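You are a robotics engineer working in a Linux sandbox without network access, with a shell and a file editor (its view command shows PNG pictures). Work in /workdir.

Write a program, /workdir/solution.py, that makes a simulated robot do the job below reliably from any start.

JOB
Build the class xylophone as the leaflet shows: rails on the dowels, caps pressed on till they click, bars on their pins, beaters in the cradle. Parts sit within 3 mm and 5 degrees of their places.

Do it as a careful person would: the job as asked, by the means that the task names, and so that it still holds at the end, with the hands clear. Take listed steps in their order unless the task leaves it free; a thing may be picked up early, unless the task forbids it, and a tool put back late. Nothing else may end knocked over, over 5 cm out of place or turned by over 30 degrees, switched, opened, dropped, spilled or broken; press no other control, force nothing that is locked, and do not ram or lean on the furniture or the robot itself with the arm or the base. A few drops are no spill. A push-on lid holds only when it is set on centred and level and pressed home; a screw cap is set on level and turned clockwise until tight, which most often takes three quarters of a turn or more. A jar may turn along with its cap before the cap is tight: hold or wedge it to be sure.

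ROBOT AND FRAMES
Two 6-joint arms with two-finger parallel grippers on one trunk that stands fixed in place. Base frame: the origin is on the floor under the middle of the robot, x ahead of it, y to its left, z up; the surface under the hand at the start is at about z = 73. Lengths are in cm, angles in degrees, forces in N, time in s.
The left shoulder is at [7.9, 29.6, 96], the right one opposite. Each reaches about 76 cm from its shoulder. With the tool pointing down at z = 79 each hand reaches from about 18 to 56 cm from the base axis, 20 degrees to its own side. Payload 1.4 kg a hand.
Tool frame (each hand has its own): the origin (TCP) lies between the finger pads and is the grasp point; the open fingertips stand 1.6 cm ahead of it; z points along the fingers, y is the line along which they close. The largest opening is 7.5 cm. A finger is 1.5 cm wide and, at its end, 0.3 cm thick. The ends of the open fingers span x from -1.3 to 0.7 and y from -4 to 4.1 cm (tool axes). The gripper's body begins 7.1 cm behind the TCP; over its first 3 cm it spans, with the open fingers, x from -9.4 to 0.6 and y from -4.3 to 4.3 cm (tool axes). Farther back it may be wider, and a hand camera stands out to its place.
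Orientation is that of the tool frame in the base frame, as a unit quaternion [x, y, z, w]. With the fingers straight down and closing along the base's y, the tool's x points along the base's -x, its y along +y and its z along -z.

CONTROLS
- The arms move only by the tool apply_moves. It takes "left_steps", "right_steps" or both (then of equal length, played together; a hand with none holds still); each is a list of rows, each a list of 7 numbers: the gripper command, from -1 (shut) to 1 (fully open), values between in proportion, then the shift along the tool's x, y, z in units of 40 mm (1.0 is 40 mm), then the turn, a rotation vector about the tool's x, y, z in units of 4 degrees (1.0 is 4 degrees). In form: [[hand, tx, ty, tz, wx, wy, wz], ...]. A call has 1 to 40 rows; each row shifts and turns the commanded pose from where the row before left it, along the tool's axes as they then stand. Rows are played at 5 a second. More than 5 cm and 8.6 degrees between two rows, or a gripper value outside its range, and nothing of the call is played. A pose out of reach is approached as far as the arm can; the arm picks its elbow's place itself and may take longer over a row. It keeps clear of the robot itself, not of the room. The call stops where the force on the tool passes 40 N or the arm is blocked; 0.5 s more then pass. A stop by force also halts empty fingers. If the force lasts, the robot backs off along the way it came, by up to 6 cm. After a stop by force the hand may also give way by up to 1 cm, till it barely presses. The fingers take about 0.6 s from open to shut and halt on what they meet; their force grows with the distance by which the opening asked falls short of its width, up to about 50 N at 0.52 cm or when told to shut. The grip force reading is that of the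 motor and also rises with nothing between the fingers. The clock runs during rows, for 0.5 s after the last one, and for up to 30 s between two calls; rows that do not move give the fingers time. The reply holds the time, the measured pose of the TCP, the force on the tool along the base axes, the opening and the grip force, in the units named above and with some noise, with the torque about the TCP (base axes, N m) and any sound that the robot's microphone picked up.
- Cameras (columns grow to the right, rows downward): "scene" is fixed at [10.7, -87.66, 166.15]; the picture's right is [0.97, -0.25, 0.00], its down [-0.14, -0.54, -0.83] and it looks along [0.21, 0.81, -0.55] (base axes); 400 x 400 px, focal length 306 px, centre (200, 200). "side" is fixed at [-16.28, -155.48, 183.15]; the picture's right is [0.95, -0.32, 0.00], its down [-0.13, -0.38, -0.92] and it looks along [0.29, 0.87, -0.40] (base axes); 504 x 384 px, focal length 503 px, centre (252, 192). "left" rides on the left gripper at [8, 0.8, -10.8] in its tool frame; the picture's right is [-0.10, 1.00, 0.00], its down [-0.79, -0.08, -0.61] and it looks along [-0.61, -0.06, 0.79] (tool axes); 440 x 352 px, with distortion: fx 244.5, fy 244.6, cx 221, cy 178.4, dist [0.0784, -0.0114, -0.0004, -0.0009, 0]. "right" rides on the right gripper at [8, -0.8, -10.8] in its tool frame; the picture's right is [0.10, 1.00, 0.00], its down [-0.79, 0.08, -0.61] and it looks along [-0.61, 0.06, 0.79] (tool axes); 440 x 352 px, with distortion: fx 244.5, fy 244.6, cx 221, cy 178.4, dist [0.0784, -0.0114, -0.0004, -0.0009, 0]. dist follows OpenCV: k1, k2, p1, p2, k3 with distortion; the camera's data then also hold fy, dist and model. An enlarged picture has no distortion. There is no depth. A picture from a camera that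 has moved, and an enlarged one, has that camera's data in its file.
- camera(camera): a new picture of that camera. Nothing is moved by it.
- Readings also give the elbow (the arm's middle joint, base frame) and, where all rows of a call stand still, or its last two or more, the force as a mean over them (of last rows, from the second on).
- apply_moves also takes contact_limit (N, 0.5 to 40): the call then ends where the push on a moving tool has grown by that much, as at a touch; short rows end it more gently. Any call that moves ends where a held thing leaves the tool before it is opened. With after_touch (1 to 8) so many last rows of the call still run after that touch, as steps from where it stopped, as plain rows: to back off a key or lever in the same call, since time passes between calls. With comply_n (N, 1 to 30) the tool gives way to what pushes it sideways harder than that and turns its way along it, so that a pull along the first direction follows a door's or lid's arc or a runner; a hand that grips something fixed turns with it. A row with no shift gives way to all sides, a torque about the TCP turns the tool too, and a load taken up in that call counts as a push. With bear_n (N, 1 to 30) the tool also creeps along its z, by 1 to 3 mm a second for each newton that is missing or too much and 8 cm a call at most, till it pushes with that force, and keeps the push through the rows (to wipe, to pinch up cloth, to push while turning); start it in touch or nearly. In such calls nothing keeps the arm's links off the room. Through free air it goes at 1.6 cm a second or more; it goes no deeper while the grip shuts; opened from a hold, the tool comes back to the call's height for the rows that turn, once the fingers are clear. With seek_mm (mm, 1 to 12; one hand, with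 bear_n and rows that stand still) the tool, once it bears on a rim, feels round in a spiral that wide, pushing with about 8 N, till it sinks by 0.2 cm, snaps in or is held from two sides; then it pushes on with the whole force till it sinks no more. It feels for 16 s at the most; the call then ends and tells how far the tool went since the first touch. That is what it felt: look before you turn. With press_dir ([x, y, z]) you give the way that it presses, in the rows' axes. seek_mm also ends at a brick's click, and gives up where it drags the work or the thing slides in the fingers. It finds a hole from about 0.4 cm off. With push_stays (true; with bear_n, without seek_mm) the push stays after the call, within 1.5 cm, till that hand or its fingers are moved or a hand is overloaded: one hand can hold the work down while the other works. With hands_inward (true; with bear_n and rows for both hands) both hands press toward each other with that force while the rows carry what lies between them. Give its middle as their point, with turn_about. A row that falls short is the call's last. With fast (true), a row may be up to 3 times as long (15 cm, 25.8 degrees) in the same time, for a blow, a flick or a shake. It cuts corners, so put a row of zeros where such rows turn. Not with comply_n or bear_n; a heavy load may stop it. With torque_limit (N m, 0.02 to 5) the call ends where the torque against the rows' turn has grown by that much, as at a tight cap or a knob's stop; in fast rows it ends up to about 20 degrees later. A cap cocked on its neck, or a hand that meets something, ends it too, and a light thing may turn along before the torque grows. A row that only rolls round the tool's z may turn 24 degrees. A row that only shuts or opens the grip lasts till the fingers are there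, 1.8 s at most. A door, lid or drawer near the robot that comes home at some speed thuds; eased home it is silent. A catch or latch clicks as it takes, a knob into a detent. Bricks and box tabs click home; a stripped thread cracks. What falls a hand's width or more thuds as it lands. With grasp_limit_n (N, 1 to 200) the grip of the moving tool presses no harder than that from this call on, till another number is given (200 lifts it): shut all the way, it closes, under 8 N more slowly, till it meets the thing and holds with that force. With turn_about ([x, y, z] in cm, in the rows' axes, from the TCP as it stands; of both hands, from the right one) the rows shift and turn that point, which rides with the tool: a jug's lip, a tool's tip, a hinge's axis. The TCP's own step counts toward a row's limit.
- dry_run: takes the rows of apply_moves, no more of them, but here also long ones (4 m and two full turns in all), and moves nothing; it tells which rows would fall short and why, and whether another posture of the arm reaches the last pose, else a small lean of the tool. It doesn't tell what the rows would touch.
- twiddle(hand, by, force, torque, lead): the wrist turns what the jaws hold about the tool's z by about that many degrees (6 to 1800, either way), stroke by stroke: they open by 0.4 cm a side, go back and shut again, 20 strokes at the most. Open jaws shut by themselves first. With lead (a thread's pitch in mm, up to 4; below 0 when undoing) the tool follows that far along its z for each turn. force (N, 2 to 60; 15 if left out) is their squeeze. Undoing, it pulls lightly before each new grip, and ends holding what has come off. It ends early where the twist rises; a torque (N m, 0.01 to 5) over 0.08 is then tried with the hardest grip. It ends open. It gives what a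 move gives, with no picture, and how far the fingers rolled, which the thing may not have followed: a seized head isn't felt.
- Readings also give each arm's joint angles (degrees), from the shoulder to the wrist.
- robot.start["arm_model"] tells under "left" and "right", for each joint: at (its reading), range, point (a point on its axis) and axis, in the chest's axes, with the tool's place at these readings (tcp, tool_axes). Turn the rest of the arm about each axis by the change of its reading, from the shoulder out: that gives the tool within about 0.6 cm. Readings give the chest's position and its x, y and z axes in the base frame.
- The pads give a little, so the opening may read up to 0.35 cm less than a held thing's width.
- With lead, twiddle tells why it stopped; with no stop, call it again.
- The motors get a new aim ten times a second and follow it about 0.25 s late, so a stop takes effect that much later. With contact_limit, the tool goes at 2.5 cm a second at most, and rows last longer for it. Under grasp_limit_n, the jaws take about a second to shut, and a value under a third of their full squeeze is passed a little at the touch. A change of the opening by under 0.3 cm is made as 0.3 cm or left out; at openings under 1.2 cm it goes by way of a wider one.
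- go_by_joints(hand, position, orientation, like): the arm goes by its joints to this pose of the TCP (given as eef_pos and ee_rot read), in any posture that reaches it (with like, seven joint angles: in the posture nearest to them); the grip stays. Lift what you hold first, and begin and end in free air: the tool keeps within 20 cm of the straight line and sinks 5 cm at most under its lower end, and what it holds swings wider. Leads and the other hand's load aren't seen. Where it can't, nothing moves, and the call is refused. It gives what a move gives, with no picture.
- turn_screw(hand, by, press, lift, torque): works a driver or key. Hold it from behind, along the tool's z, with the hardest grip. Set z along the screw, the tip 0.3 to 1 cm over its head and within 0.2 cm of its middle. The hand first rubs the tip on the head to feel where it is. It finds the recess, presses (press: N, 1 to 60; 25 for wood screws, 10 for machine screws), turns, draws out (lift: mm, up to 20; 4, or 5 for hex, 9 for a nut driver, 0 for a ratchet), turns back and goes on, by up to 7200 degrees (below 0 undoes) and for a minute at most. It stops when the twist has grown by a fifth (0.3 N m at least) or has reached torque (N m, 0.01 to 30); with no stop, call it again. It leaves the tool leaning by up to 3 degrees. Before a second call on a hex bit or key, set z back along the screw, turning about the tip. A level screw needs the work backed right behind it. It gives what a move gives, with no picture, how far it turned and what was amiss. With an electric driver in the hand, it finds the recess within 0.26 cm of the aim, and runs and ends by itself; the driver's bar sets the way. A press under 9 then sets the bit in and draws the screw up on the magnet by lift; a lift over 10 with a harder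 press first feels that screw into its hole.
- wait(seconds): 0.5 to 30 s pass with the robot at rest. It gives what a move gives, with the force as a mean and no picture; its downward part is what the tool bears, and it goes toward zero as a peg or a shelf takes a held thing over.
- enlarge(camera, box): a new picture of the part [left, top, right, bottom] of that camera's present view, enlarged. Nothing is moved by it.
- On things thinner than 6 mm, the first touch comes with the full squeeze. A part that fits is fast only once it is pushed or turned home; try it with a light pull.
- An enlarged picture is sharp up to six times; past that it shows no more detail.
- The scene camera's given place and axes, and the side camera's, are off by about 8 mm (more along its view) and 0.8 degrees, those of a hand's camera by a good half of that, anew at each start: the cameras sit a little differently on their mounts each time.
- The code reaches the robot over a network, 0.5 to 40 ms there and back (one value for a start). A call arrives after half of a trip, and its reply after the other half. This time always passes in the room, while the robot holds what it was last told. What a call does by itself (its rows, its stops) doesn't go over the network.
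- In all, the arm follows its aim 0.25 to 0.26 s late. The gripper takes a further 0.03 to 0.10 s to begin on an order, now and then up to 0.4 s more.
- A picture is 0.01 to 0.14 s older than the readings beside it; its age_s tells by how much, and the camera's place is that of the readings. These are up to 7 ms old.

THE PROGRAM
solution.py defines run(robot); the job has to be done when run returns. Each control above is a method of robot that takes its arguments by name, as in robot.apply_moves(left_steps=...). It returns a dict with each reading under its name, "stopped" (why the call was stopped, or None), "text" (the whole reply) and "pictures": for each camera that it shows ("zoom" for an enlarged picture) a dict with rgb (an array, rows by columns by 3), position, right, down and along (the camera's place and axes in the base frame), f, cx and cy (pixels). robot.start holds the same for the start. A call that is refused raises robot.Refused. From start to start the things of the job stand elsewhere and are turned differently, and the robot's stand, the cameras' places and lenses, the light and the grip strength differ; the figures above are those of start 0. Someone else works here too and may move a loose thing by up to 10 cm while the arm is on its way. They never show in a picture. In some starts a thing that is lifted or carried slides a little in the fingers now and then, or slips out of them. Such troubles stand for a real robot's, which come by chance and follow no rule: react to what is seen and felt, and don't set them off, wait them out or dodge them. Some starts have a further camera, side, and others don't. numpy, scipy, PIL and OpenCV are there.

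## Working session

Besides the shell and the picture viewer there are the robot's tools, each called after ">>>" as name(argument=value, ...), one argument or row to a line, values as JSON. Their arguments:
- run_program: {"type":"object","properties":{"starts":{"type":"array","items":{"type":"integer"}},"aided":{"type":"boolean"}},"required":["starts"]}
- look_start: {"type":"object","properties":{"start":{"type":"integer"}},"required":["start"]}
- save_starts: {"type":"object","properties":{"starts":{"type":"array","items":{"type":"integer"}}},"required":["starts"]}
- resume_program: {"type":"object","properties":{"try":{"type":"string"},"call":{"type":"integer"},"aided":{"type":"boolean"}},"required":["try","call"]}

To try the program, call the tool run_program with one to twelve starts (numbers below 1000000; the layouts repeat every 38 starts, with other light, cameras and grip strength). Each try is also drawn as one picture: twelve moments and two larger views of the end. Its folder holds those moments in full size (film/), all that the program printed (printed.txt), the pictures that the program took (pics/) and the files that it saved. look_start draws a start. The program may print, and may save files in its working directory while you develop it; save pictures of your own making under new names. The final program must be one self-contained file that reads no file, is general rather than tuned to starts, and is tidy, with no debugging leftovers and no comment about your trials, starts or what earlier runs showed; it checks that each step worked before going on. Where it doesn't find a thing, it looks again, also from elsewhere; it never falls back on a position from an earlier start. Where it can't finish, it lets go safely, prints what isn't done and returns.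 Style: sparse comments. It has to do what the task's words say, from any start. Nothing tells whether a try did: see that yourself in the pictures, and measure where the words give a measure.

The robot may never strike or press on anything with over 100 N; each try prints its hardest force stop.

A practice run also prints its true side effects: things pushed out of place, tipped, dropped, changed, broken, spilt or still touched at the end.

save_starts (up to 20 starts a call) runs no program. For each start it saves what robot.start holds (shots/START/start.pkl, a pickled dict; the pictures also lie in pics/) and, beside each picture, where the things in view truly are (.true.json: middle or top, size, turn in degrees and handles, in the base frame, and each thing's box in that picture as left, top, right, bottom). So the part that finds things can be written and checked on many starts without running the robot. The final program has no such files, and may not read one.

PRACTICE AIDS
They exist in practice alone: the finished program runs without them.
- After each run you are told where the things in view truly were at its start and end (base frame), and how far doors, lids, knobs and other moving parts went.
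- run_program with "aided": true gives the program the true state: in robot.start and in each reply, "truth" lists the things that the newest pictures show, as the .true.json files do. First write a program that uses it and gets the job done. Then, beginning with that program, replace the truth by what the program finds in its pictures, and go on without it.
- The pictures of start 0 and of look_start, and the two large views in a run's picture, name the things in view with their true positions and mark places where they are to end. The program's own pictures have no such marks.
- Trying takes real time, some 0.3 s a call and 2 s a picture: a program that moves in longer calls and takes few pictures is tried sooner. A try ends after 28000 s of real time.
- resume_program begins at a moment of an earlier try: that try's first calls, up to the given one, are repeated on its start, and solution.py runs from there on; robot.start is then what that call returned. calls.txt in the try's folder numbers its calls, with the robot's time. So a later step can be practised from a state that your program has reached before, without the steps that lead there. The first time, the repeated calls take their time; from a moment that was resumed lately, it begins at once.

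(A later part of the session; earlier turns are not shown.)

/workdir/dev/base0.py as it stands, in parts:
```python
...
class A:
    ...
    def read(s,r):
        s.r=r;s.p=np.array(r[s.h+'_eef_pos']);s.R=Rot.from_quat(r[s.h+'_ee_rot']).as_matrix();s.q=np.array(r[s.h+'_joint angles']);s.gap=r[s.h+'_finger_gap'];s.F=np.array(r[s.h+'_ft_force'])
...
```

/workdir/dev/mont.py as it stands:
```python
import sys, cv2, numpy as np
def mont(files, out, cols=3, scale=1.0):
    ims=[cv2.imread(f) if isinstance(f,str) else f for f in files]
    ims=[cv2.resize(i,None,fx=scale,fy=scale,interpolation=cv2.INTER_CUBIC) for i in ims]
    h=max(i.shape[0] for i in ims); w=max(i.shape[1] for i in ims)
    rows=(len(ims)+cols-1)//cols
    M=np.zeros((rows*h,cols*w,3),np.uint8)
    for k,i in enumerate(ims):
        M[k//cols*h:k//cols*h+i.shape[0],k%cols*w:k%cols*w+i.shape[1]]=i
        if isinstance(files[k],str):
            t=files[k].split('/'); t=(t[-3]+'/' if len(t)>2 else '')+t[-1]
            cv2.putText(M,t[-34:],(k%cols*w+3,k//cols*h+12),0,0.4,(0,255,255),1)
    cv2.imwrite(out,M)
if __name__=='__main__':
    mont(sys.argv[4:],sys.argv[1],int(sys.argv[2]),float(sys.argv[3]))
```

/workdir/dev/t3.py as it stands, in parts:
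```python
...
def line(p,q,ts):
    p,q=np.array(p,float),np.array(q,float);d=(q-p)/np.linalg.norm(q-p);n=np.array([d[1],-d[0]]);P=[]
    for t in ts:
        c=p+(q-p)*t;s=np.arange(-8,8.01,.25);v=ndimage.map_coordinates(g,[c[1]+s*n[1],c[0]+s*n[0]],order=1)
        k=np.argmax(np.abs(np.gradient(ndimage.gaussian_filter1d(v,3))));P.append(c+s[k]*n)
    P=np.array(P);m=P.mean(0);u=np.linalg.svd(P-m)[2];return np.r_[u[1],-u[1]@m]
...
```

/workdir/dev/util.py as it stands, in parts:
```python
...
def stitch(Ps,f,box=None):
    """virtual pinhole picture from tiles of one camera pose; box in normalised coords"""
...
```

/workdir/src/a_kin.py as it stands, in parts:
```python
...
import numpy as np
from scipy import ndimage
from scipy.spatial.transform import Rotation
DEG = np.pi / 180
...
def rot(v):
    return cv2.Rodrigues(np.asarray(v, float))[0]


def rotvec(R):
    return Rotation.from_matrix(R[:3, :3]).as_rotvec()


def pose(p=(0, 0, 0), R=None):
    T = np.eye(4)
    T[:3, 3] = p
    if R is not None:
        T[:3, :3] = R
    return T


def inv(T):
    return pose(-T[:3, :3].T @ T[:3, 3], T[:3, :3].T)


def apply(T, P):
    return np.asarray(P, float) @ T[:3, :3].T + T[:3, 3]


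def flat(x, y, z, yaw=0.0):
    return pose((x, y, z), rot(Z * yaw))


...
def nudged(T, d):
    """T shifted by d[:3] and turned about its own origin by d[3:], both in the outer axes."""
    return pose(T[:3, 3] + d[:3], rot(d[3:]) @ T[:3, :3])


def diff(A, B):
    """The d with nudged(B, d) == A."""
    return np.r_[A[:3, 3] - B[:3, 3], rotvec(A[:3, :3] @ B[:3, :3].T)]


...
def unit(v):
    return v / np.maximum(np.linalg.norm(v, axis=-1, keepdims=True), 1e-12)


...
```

View /workdir/tmp/a.png

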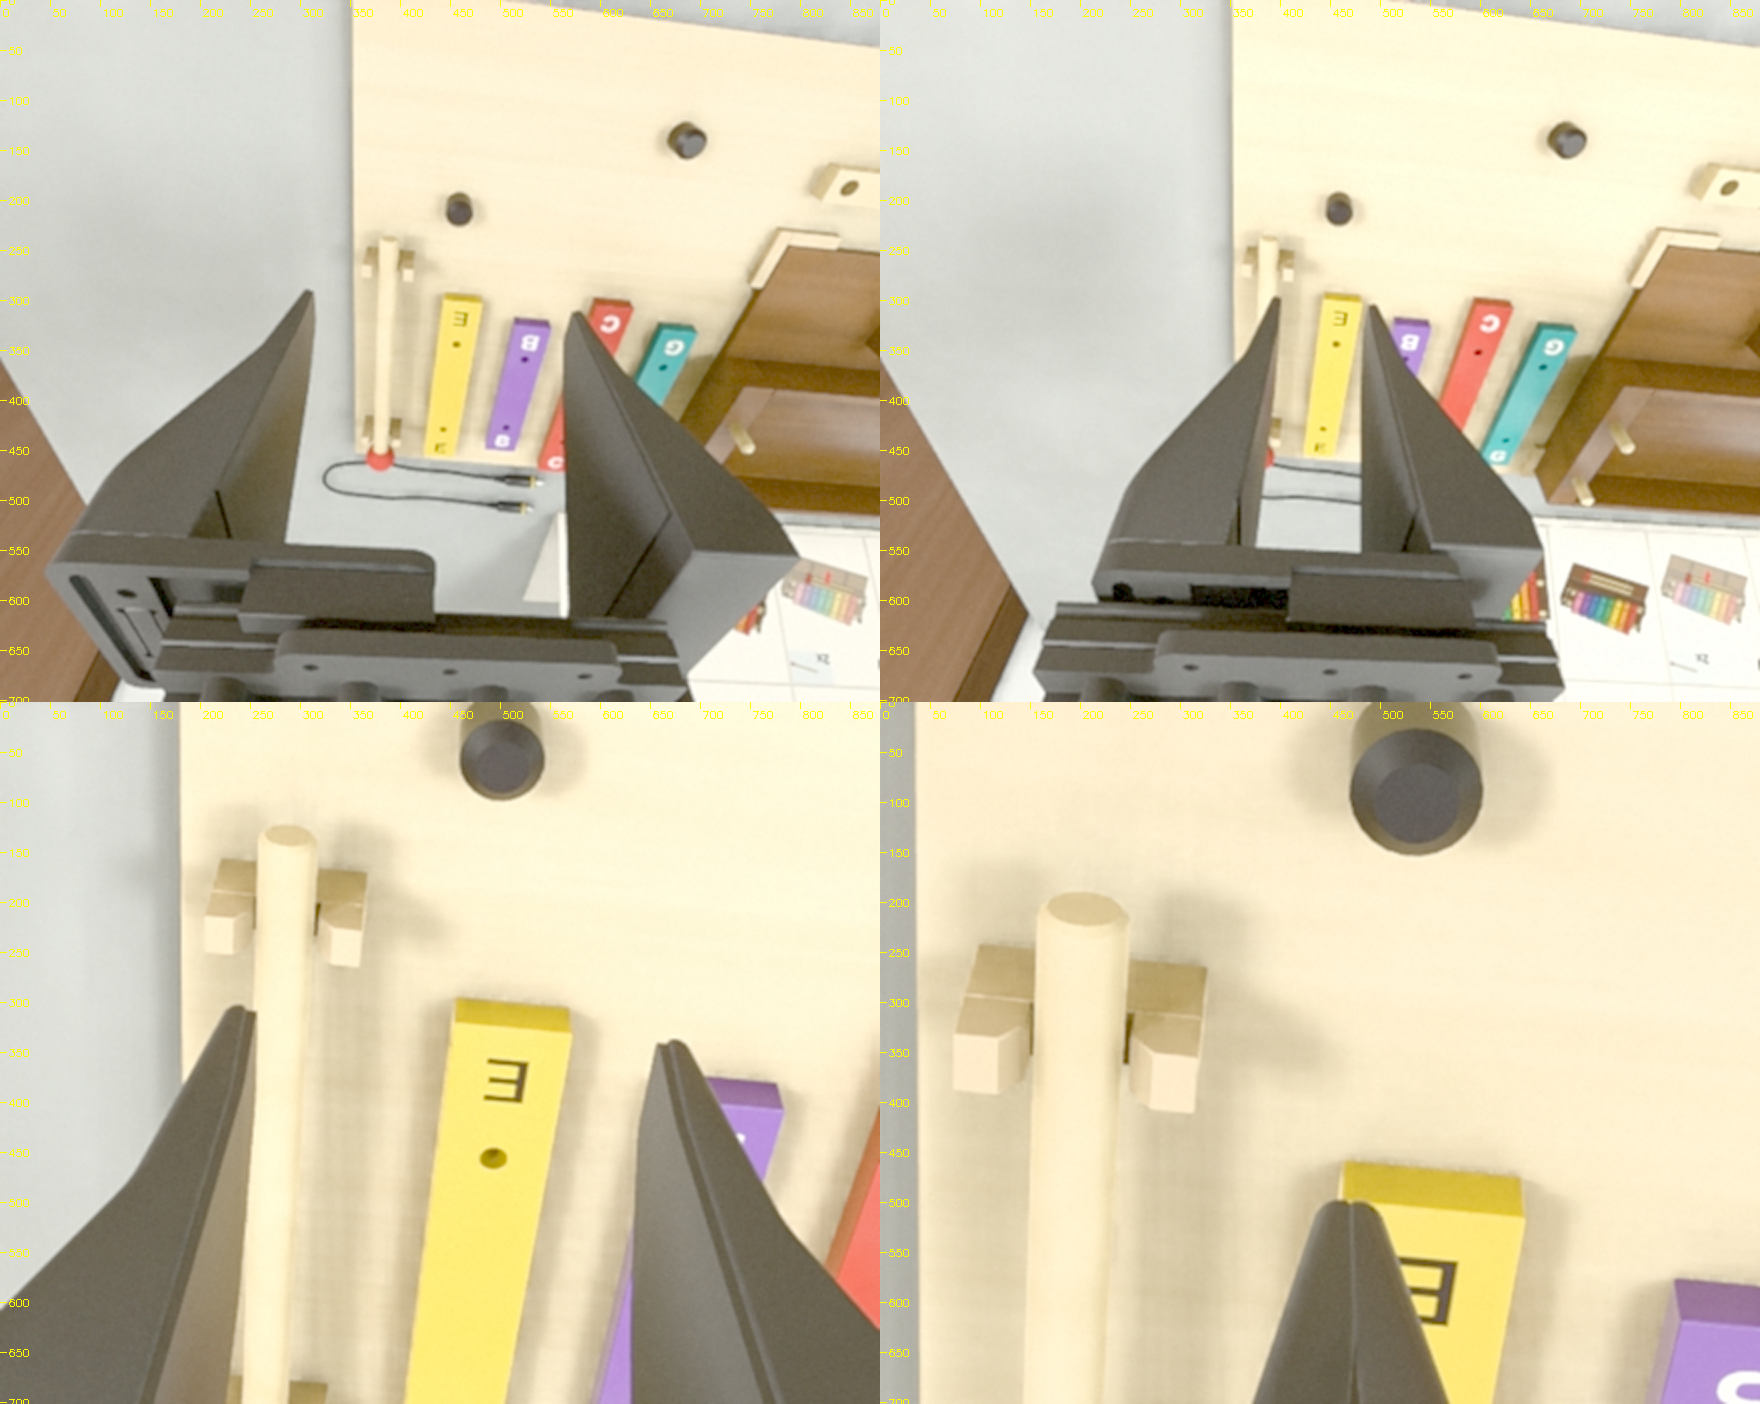

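```bash
cd /workdir; cat > dev/t5.py <<'E'
from util import *
from a_kin import *
D=pickle.load(open('runs/007_start0/survey.pkl','rb'))['pics']
F=[P for P in D if P['tag']=='finger']
def cam(P): return inv(P['T'])@pose(P['position'],np.array([P['right'],P['down'],P['along']]).T)
out=[]
for i,s in ((0,1),(8,-1)):
    P=stitch([F[i],F[i+1]],600);C=inv(cam(F[i]))
    z,x=np.mgrid[-9:3:.02,-9:3:.02]
    p=apply(C,np.stack([x,0*x+s*3.75,z],-1))
    u=P['f']*p[...,0]/p[...,2]+P['cx'];v=P['f']*p[...,1]/p[...,2]+P['cy']
    im=cv2.remap((255*(P['rgb'][:,:,::-1]/255)**.5).astype(np.uint8),u.astype('f'),v.astype('f'),1)
    for k in range(-9,3): 
        cv2.line(im,((k+9)*50,0),((k+9)*50,600),(0,255,0) if k else (0,0,255),1);cv2.line(im,(0,(k+9)*50),(600,(k+9)*50),(0,255,0) if k else (0,0,255),1)
    out.append(im)
mont(out,'tmp/a.png',2)
# triangulate hand-picked silhouette corners from gap 7.5 and 2.49 (2x pixels)
P=F[0];C=cam(P)
def ray(u,v): return C[:3,:3]@np.array([(u/2-P['cx'])/P['f'],(v/2-P['cy'])/P['f'],1])
for name,a,b,s in [('tipL',(310,290),(398,297),-1),('kneeL',(262,349),(362,357),-1),('outL',(122,462),(250,488),-1),('baseL',(47,568),(212,582),-1),('tipR',(577,312),(491,305),1),('outR',(780,520),(652,518),1),('baseR',(800,559),(662,548),1),('inR',(694,550),(553,543),1),('rack',(434,560),(578,565),-1),('rack0',(418,549),(567,556),-1)]:
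    A=np.c_[ray(*a),-ray(*b)];t,res=np.linalg.lstsq(A,np.array([0,s*2.505,0]),rcond=None)[:2]
    p=C[:3,3]+t[0]*ray(*a);print(name,p-[0,s*3.75,0],res)
E
python3 dev/t5.py
```

```text
tipL [ 0.299 -0.042  1.649] [0.]
kneeL [-0.092 -0.779 -0.72 ] [0.]
outL [-0.11  -2.371 -4.482] [0.116]
baseL [ 0.063 -2.355 -6.718] [0.007]
tipR [0.437 0.132 1.418] [0.]
outR [ 0.278  2.652 -5.202] [0.01]
baseR [ 0.289  2.569 -6.006] [0.003]
inR [ 0.317  0.641 -5.961] [0.]
rack [-0.05   3.62  -6.188] [0.002]
rack0 [ 0.319  3.324 -6.224] [0.]
```

View /workdir/tmp/a.png

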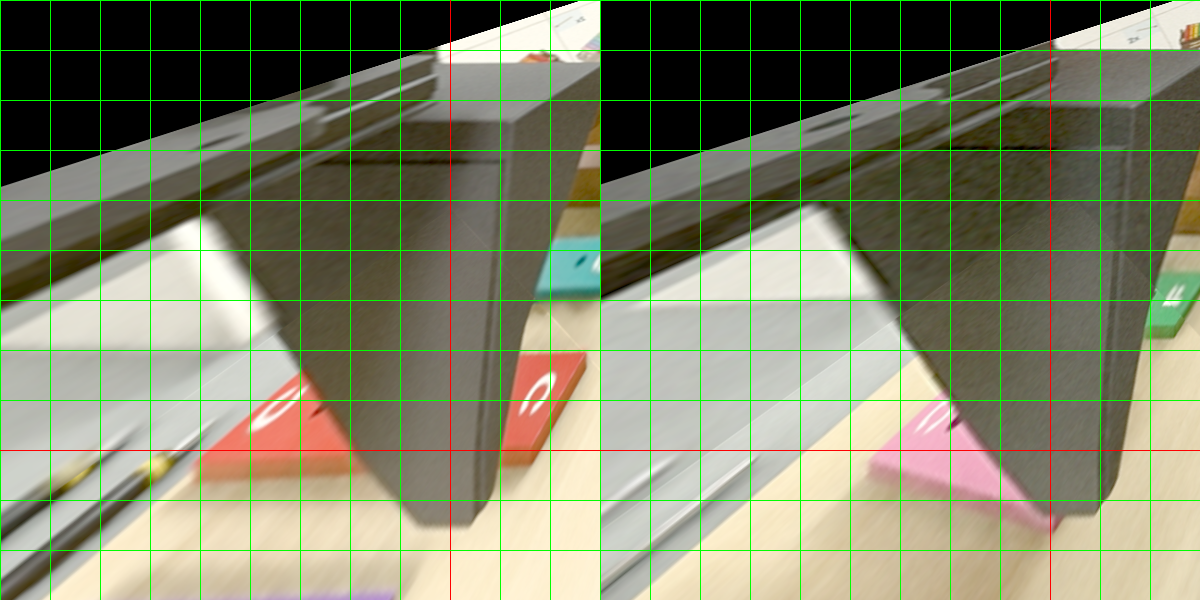

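```bash
cd /workdir
cat > src/b_model.py <<'E'


# ---------------------------------------------------------------- the kit's shapes
# Each part's origin is the middle of its underside. The box's x runs from its cradle to its far wall.

BARS = ("red", "orange", "yellow", "green", "teal", "blue", "purple", "pink")
COLOURS = dict(
    wood=(225, 200, 145), box=(105, 60, 22), table=(150, 155, 150), felt=(160, 10, 30), brass=(190, 160, 100),
    black=(25, 22, 22), red=(200, 25, 25), orange=(240, 120, 15), yellow=(230, 190, 10), green=(40, 160, 70),
    teal=(10, 140, 140), blue=(20, 80, 180), purple=(95, 40, 165), pink=(240, 115, 165), hand=(30, 30, 30))


class Solid:
    """A convex solid: its planes, and points along its edges with the two faces that meet there."""

    def __init__(self, corners, colour, shade=1.0):
        corners = np.asarray(corners, float)
        hull = ConvexHull(corners)
        _, first, face = np.unique(hull.equations.round(4) + 0.0, axis=0, return_index=True, return_inverse=True)
        self.planes, face = hull.equations[first], face.ravel()
        self.corners, self.colour, self.rgb = corners, colour, shade * np.array(COLOURS[colour], float)
        self.middle = (corners.max(0) + corners.min(0)) / 2
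        self.radius = np.linalg.norm(corners - self.middle, axis=1).max()
        rows = []
        for i, k in itertools.product(range(len(face)), range(3)):
            j = hull.neighbors[i, k]
            if j > i and face[j] != face[i]:
                a, b = corners[np.delete(hull.simplices[i], k)]
                length = np.linalg.norm(b - a)
                n = int(np.ceil(length / 0.12))
                along = a + (np.arange(n)[:, None] + 0.5) / n * (b - a)
                rest = np.r_[(b - a) / n, self.planes[face[i], :3], self.planes[face[j], :3]]
                rows.append(np.c_[along, np.tile(rest, (n, 1))])
        self.edges = np.vstack(rows).reshape(-1, 4, 3)


def block(xs, ys, zs, colour):
    return Solid(list(itertools.product(xs, ys, zs)), colour)


def turned(x, y, profile, colour, shade=1.0, sides=16):
    """A solid of revolution about an upright axis; profile lists (radius, z)."""
    a = np.arange(sides) * 2 * np.pi / sides
    return Solid(np.vstack([np.c_[x + r * np.cos(a), y + r * np.sin(a), z + 0 * a] for r, z in profile]), colour, shade)


def hole(x, y, z, radius, colour):
    return turned(x, y, [(radius, z - 0.01), (radius, z + 0.004)], colour, 0.35)
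E
sed -i 's/^from scipy import ndimage/from scipy import ndimage\nfrom scipy.spatial import ConvexHull/' src/a_kin.py
cat > dev/geom.py <<'E'
G=dict(bw=16.75,bd=10.8,base=.6,wall=3.8,endin=14.65,front=-2.4,fin=-1.8,bin=10.2,dy=15.67,dl=4.965,dr=3.035,dx=4.2,drad=.4,dtip=.2,dcone=6.0,dtop=6.2,
 crz=1.4,crtop=2.4,cry=7.5,crt=.4,
 rt=1.2,rw=.9,rl=16.75,ft=1.5,fw=.6,fl=13.,rh=15.7,rhr=.5,pitch=3.206,pr=.15,ptip=.06,pcone=2.8,ptop=3.1,
 barw=1.25,bart=1.1,bhr=.3,node=.276,
 brdx0=-20.8,brdx1=12.2,brdy=42.5,brdt=1.2,capr=.8,caph=1.6,capc=1.35,capt=.55)
def box_shape(G):
    g=type('g',(),G)
    S=[block((-g.bd,g.bd),(-g.bw,g.bw),(0,g.base),'box'),block((g.front,g.fin),(-g.bw,g.bw),(0,g.wall),'box'),block((g.bin,g.bd),(-g.bw,g.bw),(0,g.wall),'box')]
    for s,d in ((1,g.dl),(-1,g.dr)):
        S.append(block((g.front,g.bd),(s*g.endin,s*g.bw),(0,g.wall),'box'))
        S+=[turned(g.dx+k*d,s*g.dy,[(g.drad,g.wall),(g.drad,g.dcone),(g.dtip,g.dtop)],'wood') for k in (-1,1)]
        ys=(s*g.cry-g.crt,s*g.cry+g.crt)
        S.append(block((-10.7,-4.5),ys,(0,g.crz),'box'))
        S+=[block(xs,ys,(0,g.crtop),'box') for xs in ((-10.7,-9.9),(-8.5,-6.7),(-5.3,-4.5))]
    return S
def rail_shape(G):
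    g=type('g',(),G)
    return [block((-g.rw,g.rw),(-g.rl,g.rl),(0,g.rt),'wood'),block((-g.fw,g.fw),(-g.fl,g.fl),(0.1,g.ft),'felt')]+[hole(0,s*g.rh,g.rt,g.rhr,'wood') for s in (1,-1)]+[turned(0,(i-3.5)*g.pitch,[(g.pr,g.ft),(g.pr,g.pcone),(g.ptip,g.ptop)],'brass',sides=12) for i in range(8)]
def bar_shape(G,i):
    g=type('g',(),G);L=17-5*i/7
    return [block((-L/2,L/2),(-g.barw,g.barw),(0,g.bart),BARS[i])]+[hole(s*g.node*L,0,g.bart,g.bhr,BARS[i]) for s in (1,-1)]
def board_shape(G):
    g=type('g',(),G)
    return [block((g.brdx0,g.brdx1),(-g.brdy,g.brdy),(-g.brdt,0),'wood')]
def cap_shape(G):
    g=type('g',(),G)
    return [turned(0,0,[(g.capr,0),(g.capr,g.capc),(g.capt,g.caph)],'black',sides=24)]
E
cat > src/c_vision.py <<'E'


# ---------------------------------------------------------------- matching shapes to pictures

def tone(rgb):
    """Brightness and two colour ratios as logarithms: their steps across an edge don't depend on the light."""
    r, g, b = np.moveaxis(np.log(np.asarray(rgb, np.float32) + 14), -1, 0)
    return np.stack([0.25 * (r + g) + 0.12 * b, r - g, 0.7 * (g - b)], -1)


class Picture:
    def __init__(self, data):
        self.rgb, self.f = data["rgb"], data["f"]
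        self.centre = np.array([data["cx"], data["cy"]]) - 0.5
        self.size = np.array(self.rgb.shape[1::-1])
        self.read = pose(data["position"], np.array([data["right"], data["down"], data["along"]]).T)
        self.tones = tone(self.rgb)

    def project(self, P):
        """Pixels of points given in the camera's axes."""
        return self.f * P[..., :2] / np.maximum(P[..., 2:], 1e-3) + self.centre

    def rays(self, uv):
        xy = (uv - self.centre) / self.f
        return unit(np.concatenate([xy, np.ones_like(xy[..., :1])], -1))

    def inside(self, uv, margin=0):
        return ((uv >= margin) & (uv <= self.size - 1 - margin)).all(-1)


def sample(image, uv):
    uv = uv.astype(np.float32)
    return cv2.remap(image, uv[..., 0], uv[..., 1], cv2.INTER_LINEAR, borderMode=cv2.BORDER_REPLICATE)


def cast(scene, rays):
    """Where rays from the origin first meet the scene, a list of (solids, pose): distances and the solids' numbers."""
    depth, which, k = np.full(len(rays), np.inf), np.full(len(rays), -1), 0
    for solids, T in scene:
        origin, d = inv(T)[:3, 3], rays @ T[:3, :3]
        for s in solids:
            c = s.middle - origin
            near = np.flatnonzero((d @ c) ** 2 > c @ c - s.radius ** 2)
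            if len(near):
                slope, height = d[near] @ s.planes[:, :3].T, s.planes[:, :3] @ origin + s.planes[:, 3]
                t = -height / np.where(np.abs(slope) < 1e-9, 1e-9, slope)
                enter = np.where(slope < -1e-9, t, -np.inf).max(1)
                hit = (enter > 0) & (enter < np.where(slope < -1e-9, np.inf, t).min(1)) & (enter < depth[near])
                depth[near[hit]], which[near[hit]] = enter[hit], k
            k += 1
    return depth, which


def outline(pic, group, others, spacing):
    """Visible edge points of the group (poses in the camera's axes), with normals and the tone step expected there."""
    rows = []
    for solids, T in group:
        E = np.vstack([s.edges for s in solids]) @ T[:3, :3].T
        rows.append(E + np.outer([1, 0, 0, 0], T[:3, 3]))
    E = np.vstack(rows)
    index = np.arange(len(E))
    facing = np.einsum("nij,nj->ni", E[:, 2:], E[:, 0]) < 0
    uv = pic.project(E[:, 0])
    keep = facing.any(1) & (E[:, 0, 2] > 2) & pic.inside(uv, 4)
    E, uv, index = E[keep], uv[keep], index[keep]
    along = pic.project(E[:, 0] + E[:, 1]) - uv
    length = np.linalg.norm(along, axis=1)
    keep = np.diff(np.floor(np.cumsum(np.minimum(length, spacing)) / spacing), prepend=0) > 0
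    P, uv, index, normal = E[keep, 0], uv[keep], index[keep], unit(along[keep]) @ [[0, 1], [-1, 0]]
    scene = group + others
    solids = [s for body, _ in scene for s in body]
    depth, which = (a.reshape(2, -1) for a in cast(scene, pic.rays(np.vstack([uv + 0.4 * normal, uv - 0.4 * normal]))))
    tones = tone([s.rgb for s in solids] + [COLOURS["table"]])
    hand = np.array([s.colour == "hand" for s in solids] + [False])
    step = tones[which[0]] - tones[which[1]]
    keep = (np.abs(depth.min(0) - np.linalg.norm(P, axis=1)) < 0.1 + 3 * P[:, 2] / pic.f) & ~hand[which].any(0)
    keep &= (which < sum(len(body) for body, _ in group)).any(0) & (np.linalg.norm(step, axis=1) > 0.3)
    return P[keep], normal[keep], step[keep], index[keep]


def edge_scores(pic, uv, normal, step, reach, stride):
    """How well the picture shows the expected step, at offsets along each normal."""
    offsets = np.arange(-reach - 1, reach + 2) * stride
    tones = cv2.GaussianBlur(pic.tones, (0, 0), 0.8 * stride)
    line = uv[:, None] + normal[:, None] * offsets[:, None]
    side = normal[:, None] @ [[0, 1], [-1, 0]] * 1.2 * stride
    profile = (sample(tones, line - side) + sample(tones, line) + sample(tones, line + side)) / 3
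    seen = profile[:, 2:] - profile[:, :-2]
    good = np.einsum("nkc,nc->nk", seen, unit(step))
    odd = np.sqrt(np.maximum((seen ** 2).sum(-1) - good ** 2, 0))
    return np.maximum(good - 0.4 * odd, 0) / (0.2 + 0.35 * np.linalg.norm(step, axis=1))[:, None]


def lever(pic, P, normal, R, pivot):
    """Pixels along the normals per shift and turn about the pivot; R and pivot as the camera sees them."""
    g = np.c_[normal, -(normal * P[:, :2]).sum(1) / P[:, 2]] * (pic.f / P[:, 2:])
    return np.c_[g @ R, np.cross(P - pivot, g) @ R]


def nearest_edges(scores, expected, width):
    """Sub-step offset and score of the best peak near the expected offset, all in steps."""
    reach = scores.shape[1] // 2
    inner = scores[:, 1:-1]
    peaks = np.minimum(inner, 0.8) * (inner >= scores[:, :-2]) * (inner > scores[:, 2:])
    k = (peaks / (1 + ((np.arange(1 - reach, reach) - expected[:, None]) / width) ** 2)).argmax(1)
    i = np.arange(len(k))
    a, b, c = scores[i, k], scores[i, k + 1], scores[i, k + 2]
    return k + 1 - reach + np.clip(0.5 * (a - c) / np.minimum(a - 2 * b + c, -1e-6), -0.5, 0.5), peaks[i, k]


class Match:
    """Moves a group of bodies rigidly about a pivot till its edges lie on those in the pictures.

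    shift is the result, as for nudged; info is what the pictures alone tell about it;
    share is the part of the expected edge that was seen, and count the number of points on it.
    """

    def __init__(self, pics, camera, group, others, pivot, cov, carried=()):
        self.pics, self.view, self.group, self.others = pics, inv(camera), group, others
        self.pivot, self.carried = pose(pivot), carried
        self.shift, self.info, self.share, self.count = np.zeros(6), np.zeros((6, 6)), 0.0, 0
        self.cov = cov
        if self.search():
            for reach, stride in ((8, 2), (7, 1), (5, 1)):
                self.refine(reach, stride)

    def moved(self, T):
        return nudged(self.pivot, self.shift) @ inv(self.pivot) @ T

    def edges(self, spacing):
        group = [(s, self.view @ self.moved(T)) for s, T in self.group]
        others = [(s, self.view @ T) for s, T in self.others]
        others += [(s, self.view @ self.moved(T)) for s, T in self.carried]
        pivot = apply(self.view, self.pivot[:3, 3] + self.shift[:3])
        for pic in self.pics:
            P, normal, step, _ = outline(pic, group, others, spacing)
            if len(P):
                yield pic, P, normal, step, lever(pic, P, normal, self.view[:3, :3], pivot)

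    def search(self):
        """Draws shifts from the prior, in narrowing rounds, and keeps the one that most edges agree with."""
        tables, levers, reach = [], [], 30
        for pic, P, normal, step, J in self.edges(7):
            spread = np.sqrt(np.einsum("ni,ij,nj->n", J, self.cov, J))
            stride = np.clip(3 * np.percentile(spread, 80) / reach, 1, 6)
            tables.append(np.minimum(edge_scores(pic, pic.project(P), normal, step, reach, stride), 0.7))
            levers.append(J / stride)
        if sum(map(len, tables)) < 8:
            return False
        thin = slice(None, None, 1 + sum(map(len, tables)) // 400)
        table, J = np.vstack(tables)[thin], np.vstack(levers)[thin]
        rng, root, rows = np.random.default_rng(0), np.linalg.cholesky(self.cov), np.arange(len(table))
        A, draws = (J @ root).astype(np.float32), rng.normal(size=(3000, 6))
        for size, blur in ((0.35, 3.0), (0.18, 2.0), (0.09, 1.2), (0.04, 0.8), (0, 0.6)):
            soft = ndimage.gaussian_filter1d(ndimage.maximum_filter1d(table, 1 + 2 * int(blur), axis=1), blur, axis=1)
            soft[:, [0, -1]] = 0.05
            at = np.clip(np.rint(draws.astype(np.float32) @ A.T).astype(int) + reach, 0, 2 * reach)
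            best = draws[np.argsort(0.002 * (draws ** 2).sum(1) - soft[rows, at].mean(1))[:20]]
            draws = np.vstack([best, np.repeat(best, 50, 0) + size * rng.normal(size=(1000, 6))])
        self.shift = root @ best[0]
        return True

    def refine(self, reach, stride):
        found = list(self.edges(4))
        if not found:
            self.info, self.share, self.count = np.zeros((6, 6)), 0.0, 0
            return
        scores = np.vstack([edge_scores(pic, pic.project(P), n, step, reach, stride) for pic, P, n, step, _ in found])
        J = np.vstack([f[4] for f in found]) / stride
        blur = np.concatenate([np.hypot(0.6 * stride, 0.012 * pic.f / P[:, 2]) for pic, P, *_ in found]) / stride
        prior, d = np.linalg.inv(self.cov), np.zeros(6)
        for width in (4, 3, 2, 1.5, 1.5, 1.2):
            at, score = nearest_edges(scores, J @ d, width * blur[:, None] + 1)
            miss = (at - J @ d) / blur
            weight = np.clip(score / 0.4 - 0.25, 0, 1) / (1 + (miss / width) ** 2) ** 2 / blur ** 2 / 4
            self.info = J.T @ (weight[:, None] * J)
            d = np.linalg.solve(self.info + prior, J.T @ (weight * at) - prior @ self.shift)
        self.shift = np.r_[self.shift[:3] + d[:3], rotvec(rot(d[3:]) @ rot(self.shift[3:]))]
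        seen = (score > 0.15) & (np.abs(miss) < 2)
        self.share, self.count = seen.mean(), int(seen.sum())
E
cat > dev/load.py <<'E'
from util import *
import glob
def source(upto='z'):
    return ''.join(open(f).read() for f in sorted(glob.glob('/workdir/src/*.py')) if f.split('/')[-1][0]<=upto)
def load(g,upto='z'):
    open('/workdir/tmp/all_%s.py'%upto,'w').write(source(upto))
    n=g['__name__'];exec(compile(source(upto),'/workdir/tmp/all_%s.py'%upto,'exec'),g)
E
cat > dev/t6.py <<'E'
from load import *
load(globals(),'c');exec(open('dev/geom.py').read())
import time
D=pickle.load(open('runs/007_start0/survey.pkl','rb'))['pics']
def hand_shape(gap):
    S=[]
    for s in (1,-1):
        m=.45
        S.append(Solid([(x,s*(gap/2+y),z) for x,z,ys in [(.5+m,1.6+m,(-m,.3+m)),(-.7-m,1.6+m,(-m,.3+m)),(.6+m,-.7,(-m,.8+m)),(.6+m,-5,(-m,2.7+m)),(.6+m,-7,(-m,2.7+m)),(-7,-7,(-m,2.7+m))] for y in ys],'hand'))
    S.append(block((-9.4,1.),(-6,6),(-12,-5.6),'hand'))
    return S
def world(G):
    B=flat(43.9,-1,74.2)
    W=dict(box=(box_shape(G),B),board=(board_shape(G),B),rail=(rail_shape(G),flat(29.3,-1,74.2)))
    for i,(x,y,a) in enumerate([(46.7,-26.6,0),(46.7,29.5,0),(46.7,-36.4,0),(46.7,19.7,0),(46.7,-21.7,0),(47.9,33.9,3),(46.7,-31.5,0),(45.1,24.3,-6)]): W[BARS[i]]=(bar_shape(G,i),flat(x,y,74.2,a*DEG))
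    for i,(x,y) in enumerate([(30.7,23.9),(29.4,27),(28,-26.1),(33,-37.4)]): W['cap%d'%i]=(cap_shape(G),flat(x,y,74.2))
    return W
def draw(pic,C,group,others,col=(0,255,0),im=None,s=1):
    im=cv2.resize(pic.rgb[:,:,::-1],None,fx=s,fy=s,interpolation=cv2.INTER_CUBIC) if im is None else im
    V=inv(C);P=outline(pic,[(a,V@T) for a,T in group],[(a,V@T) for a,T in others],4)[0]
    for u,v in (pic.project(P)+.5)*s-.5: cv2.circle(im,(int(u*8+.5),int(v*8+.5)),6,col,-1,cv2.LINE_AA,3)
    return im
if __name__=='__main__':
  W=world(G);out=[];res={}
  for k in range(24):
    Ps=[P for P in D if P['tag']=='box%d'%k];pics=[Picture(P) for P in Ps];C=pics[0].read;T=Ps[0]['T']
    hand=[(hand_shape(7.5),T)];t=time.time();group=list(W.values())
    m=Match(pics[:1],C,group,hand,T[:3,3],np.diag(np.r_[[.7]*3,[2.5*DEG]*3]**2))
    M=inv(m.moved(np.eye(4)));C=M@C;T1=M@T
    m=Match(pics,C,group,[(hand[0][0],T1)],T[:3,3],np.diag(np.r_[[.3]*3,[1*DEG]*3]**2))
    M=inv(m.moved(np.eye(4)));C=M@C;T1=M@T1
    e=diff(T1,T);res[k]=C
    print(k,'%.2f %d t=%.1f'%(m.share,m.count,time.time()-t),e[:3],e[3:]/DEG,'tool',T[:3,:3].T@e[3:]/DEG)
    out.append(draw(pics[0],C,group,[(hand[0][0],T1)]))
  mont(out[:12],'tmp/a.png',4);pickle.dump(res,open('tmp/cams.pkl','wb'))
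E
python3 dev/t6.py
```

```text
0 0.76 803 t=0.3 [-0.527  0.235  0.147] [-0.581 -3.073  1.018] tool [ 0.315 -3.069 -1.14 ]
1 0.67 529 t=0.4 [-0.792  0.142  1.082] [-0.004 -1.946  1.23 ] tool [-0.025 -1.843 -1.38 ]
2 0.68 774 t=0.4 [-0.158  0.162  0.073] [-0.062 -2.834  0.916] tool [ 1.841 -2.156 -0.914]
3 0.76 696 t=0.4 [0.081 0.178 0.374] [-0.218 -1.996  1.327] tool [ 2.013 -0.132 -1.313]
4 0.63 546 t=0.3 [ 0.803 -0.308  0.083] [-0.133 -0.544  0.979] tool [ 0.286  0.131 -1.083]
5 0.68 731 t=0.3 [-0.363  0.083  0.347] [-0.755 -2.162  0.96 ] tool [ 1.216 -1.451 -1.607]
6 0.63 845 t=0.4 [-0.336  0.198  0.014] [ 0.067 -2.69   1.052] tool [ 0.227 -2.649 -1.131]
7 0.56 1051 t=0.4 [-0.267  0.324 -0.116] [ 0.042 -3.046  1.075] tool [-0.022 -3.055 -1.051]
8 0.73 1005 t=0.3 [-0.633 -0.221  0.052] [ 0.196 -3.754  1.291] tool [-0.185 -3.769 -1.25 ]
9 0.70 682 t=0.3 [-0.658 -0.104  0.27 ] [-0.216 -2.934  0.239] tool [ 1.049 -2.568 -1.01 ]
10 0.67 444 t=0.3 [0.2   0.197 0.565] [-1.205 -3.323  1.181] tool [ 3.087  1.169 -1.73 ]
11 0.66 769 t=0.4 [-0.146  0.479 -0.03 ] [-0.359 -2.649  1.223] tool [ 2.145 -1.59  -1.229]
12 0.82 841 t=0.3 [ 0.426  0.756 -0.588] [ 3.258  1.85  -1.83 ] tool [-2.699  1.865  2.574]
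13 0.76 413 t=0.3 [ 0.061  0.534 -1.433] [ 3.374 -1.081 -1.805] tool [-2.203  0.111  3.308]
14 0.77 1055 t=0.4 [ 0.725  0.669 -0.308] [ 3.094  1.358 -1.94 ] tool [-1.526  2.993  1.974]
15 0.87 795 t=0.3 [ 0.389  0.135 -0.237] [ 2.777  2.228 -2.45 ] tool [1.684 3.14  2.447]
16 0.74 566 t=0.3 [ 0.776  0.641 -0.627] [ 2.766  2.865 -2.101] tool [3.276 2.783 1.339]
17 0.81 763 t=0.3 [ 0.283  0.224 -0.708] [ 3.058  2.203 -1.775] tool [-0.645  3.465  2.219]
18 0.62 748 t=0.4 [ 0.593  0.946 -0.653] [ 3.542  1.058 -1.895] tool [-2.911  1.694  2.431]
19 0.65 1183 t=0.4 [ 0.772  0.997 -0.61 ] [ 3.333  0.793 -1.972] tool [-3.32   0.784  1.998]
20 0.89 1240 t=0.5 [ 0.146  0.167 -0.329] [ 2.145  1.667 -2.218] tool [-2.14   1.632  2.249]
21 0.74 814 t=0.3 [ 0.46   0.938 -1.017] [ 4.103  0.735 -1.069] tool [-2.22   2.394  2.802]
22 0.69 367 t=0.3 [ 0.73   0.845 -0.296] [ 3.927  1.447 -2.148] tool [1.733 3.938 1.901]
23 0.71 807 t=0.4 [ 0.668  0.453 -0.401] [ 3.226  1.145 -2.298] tool [-1.436  3.121  2.279]
```

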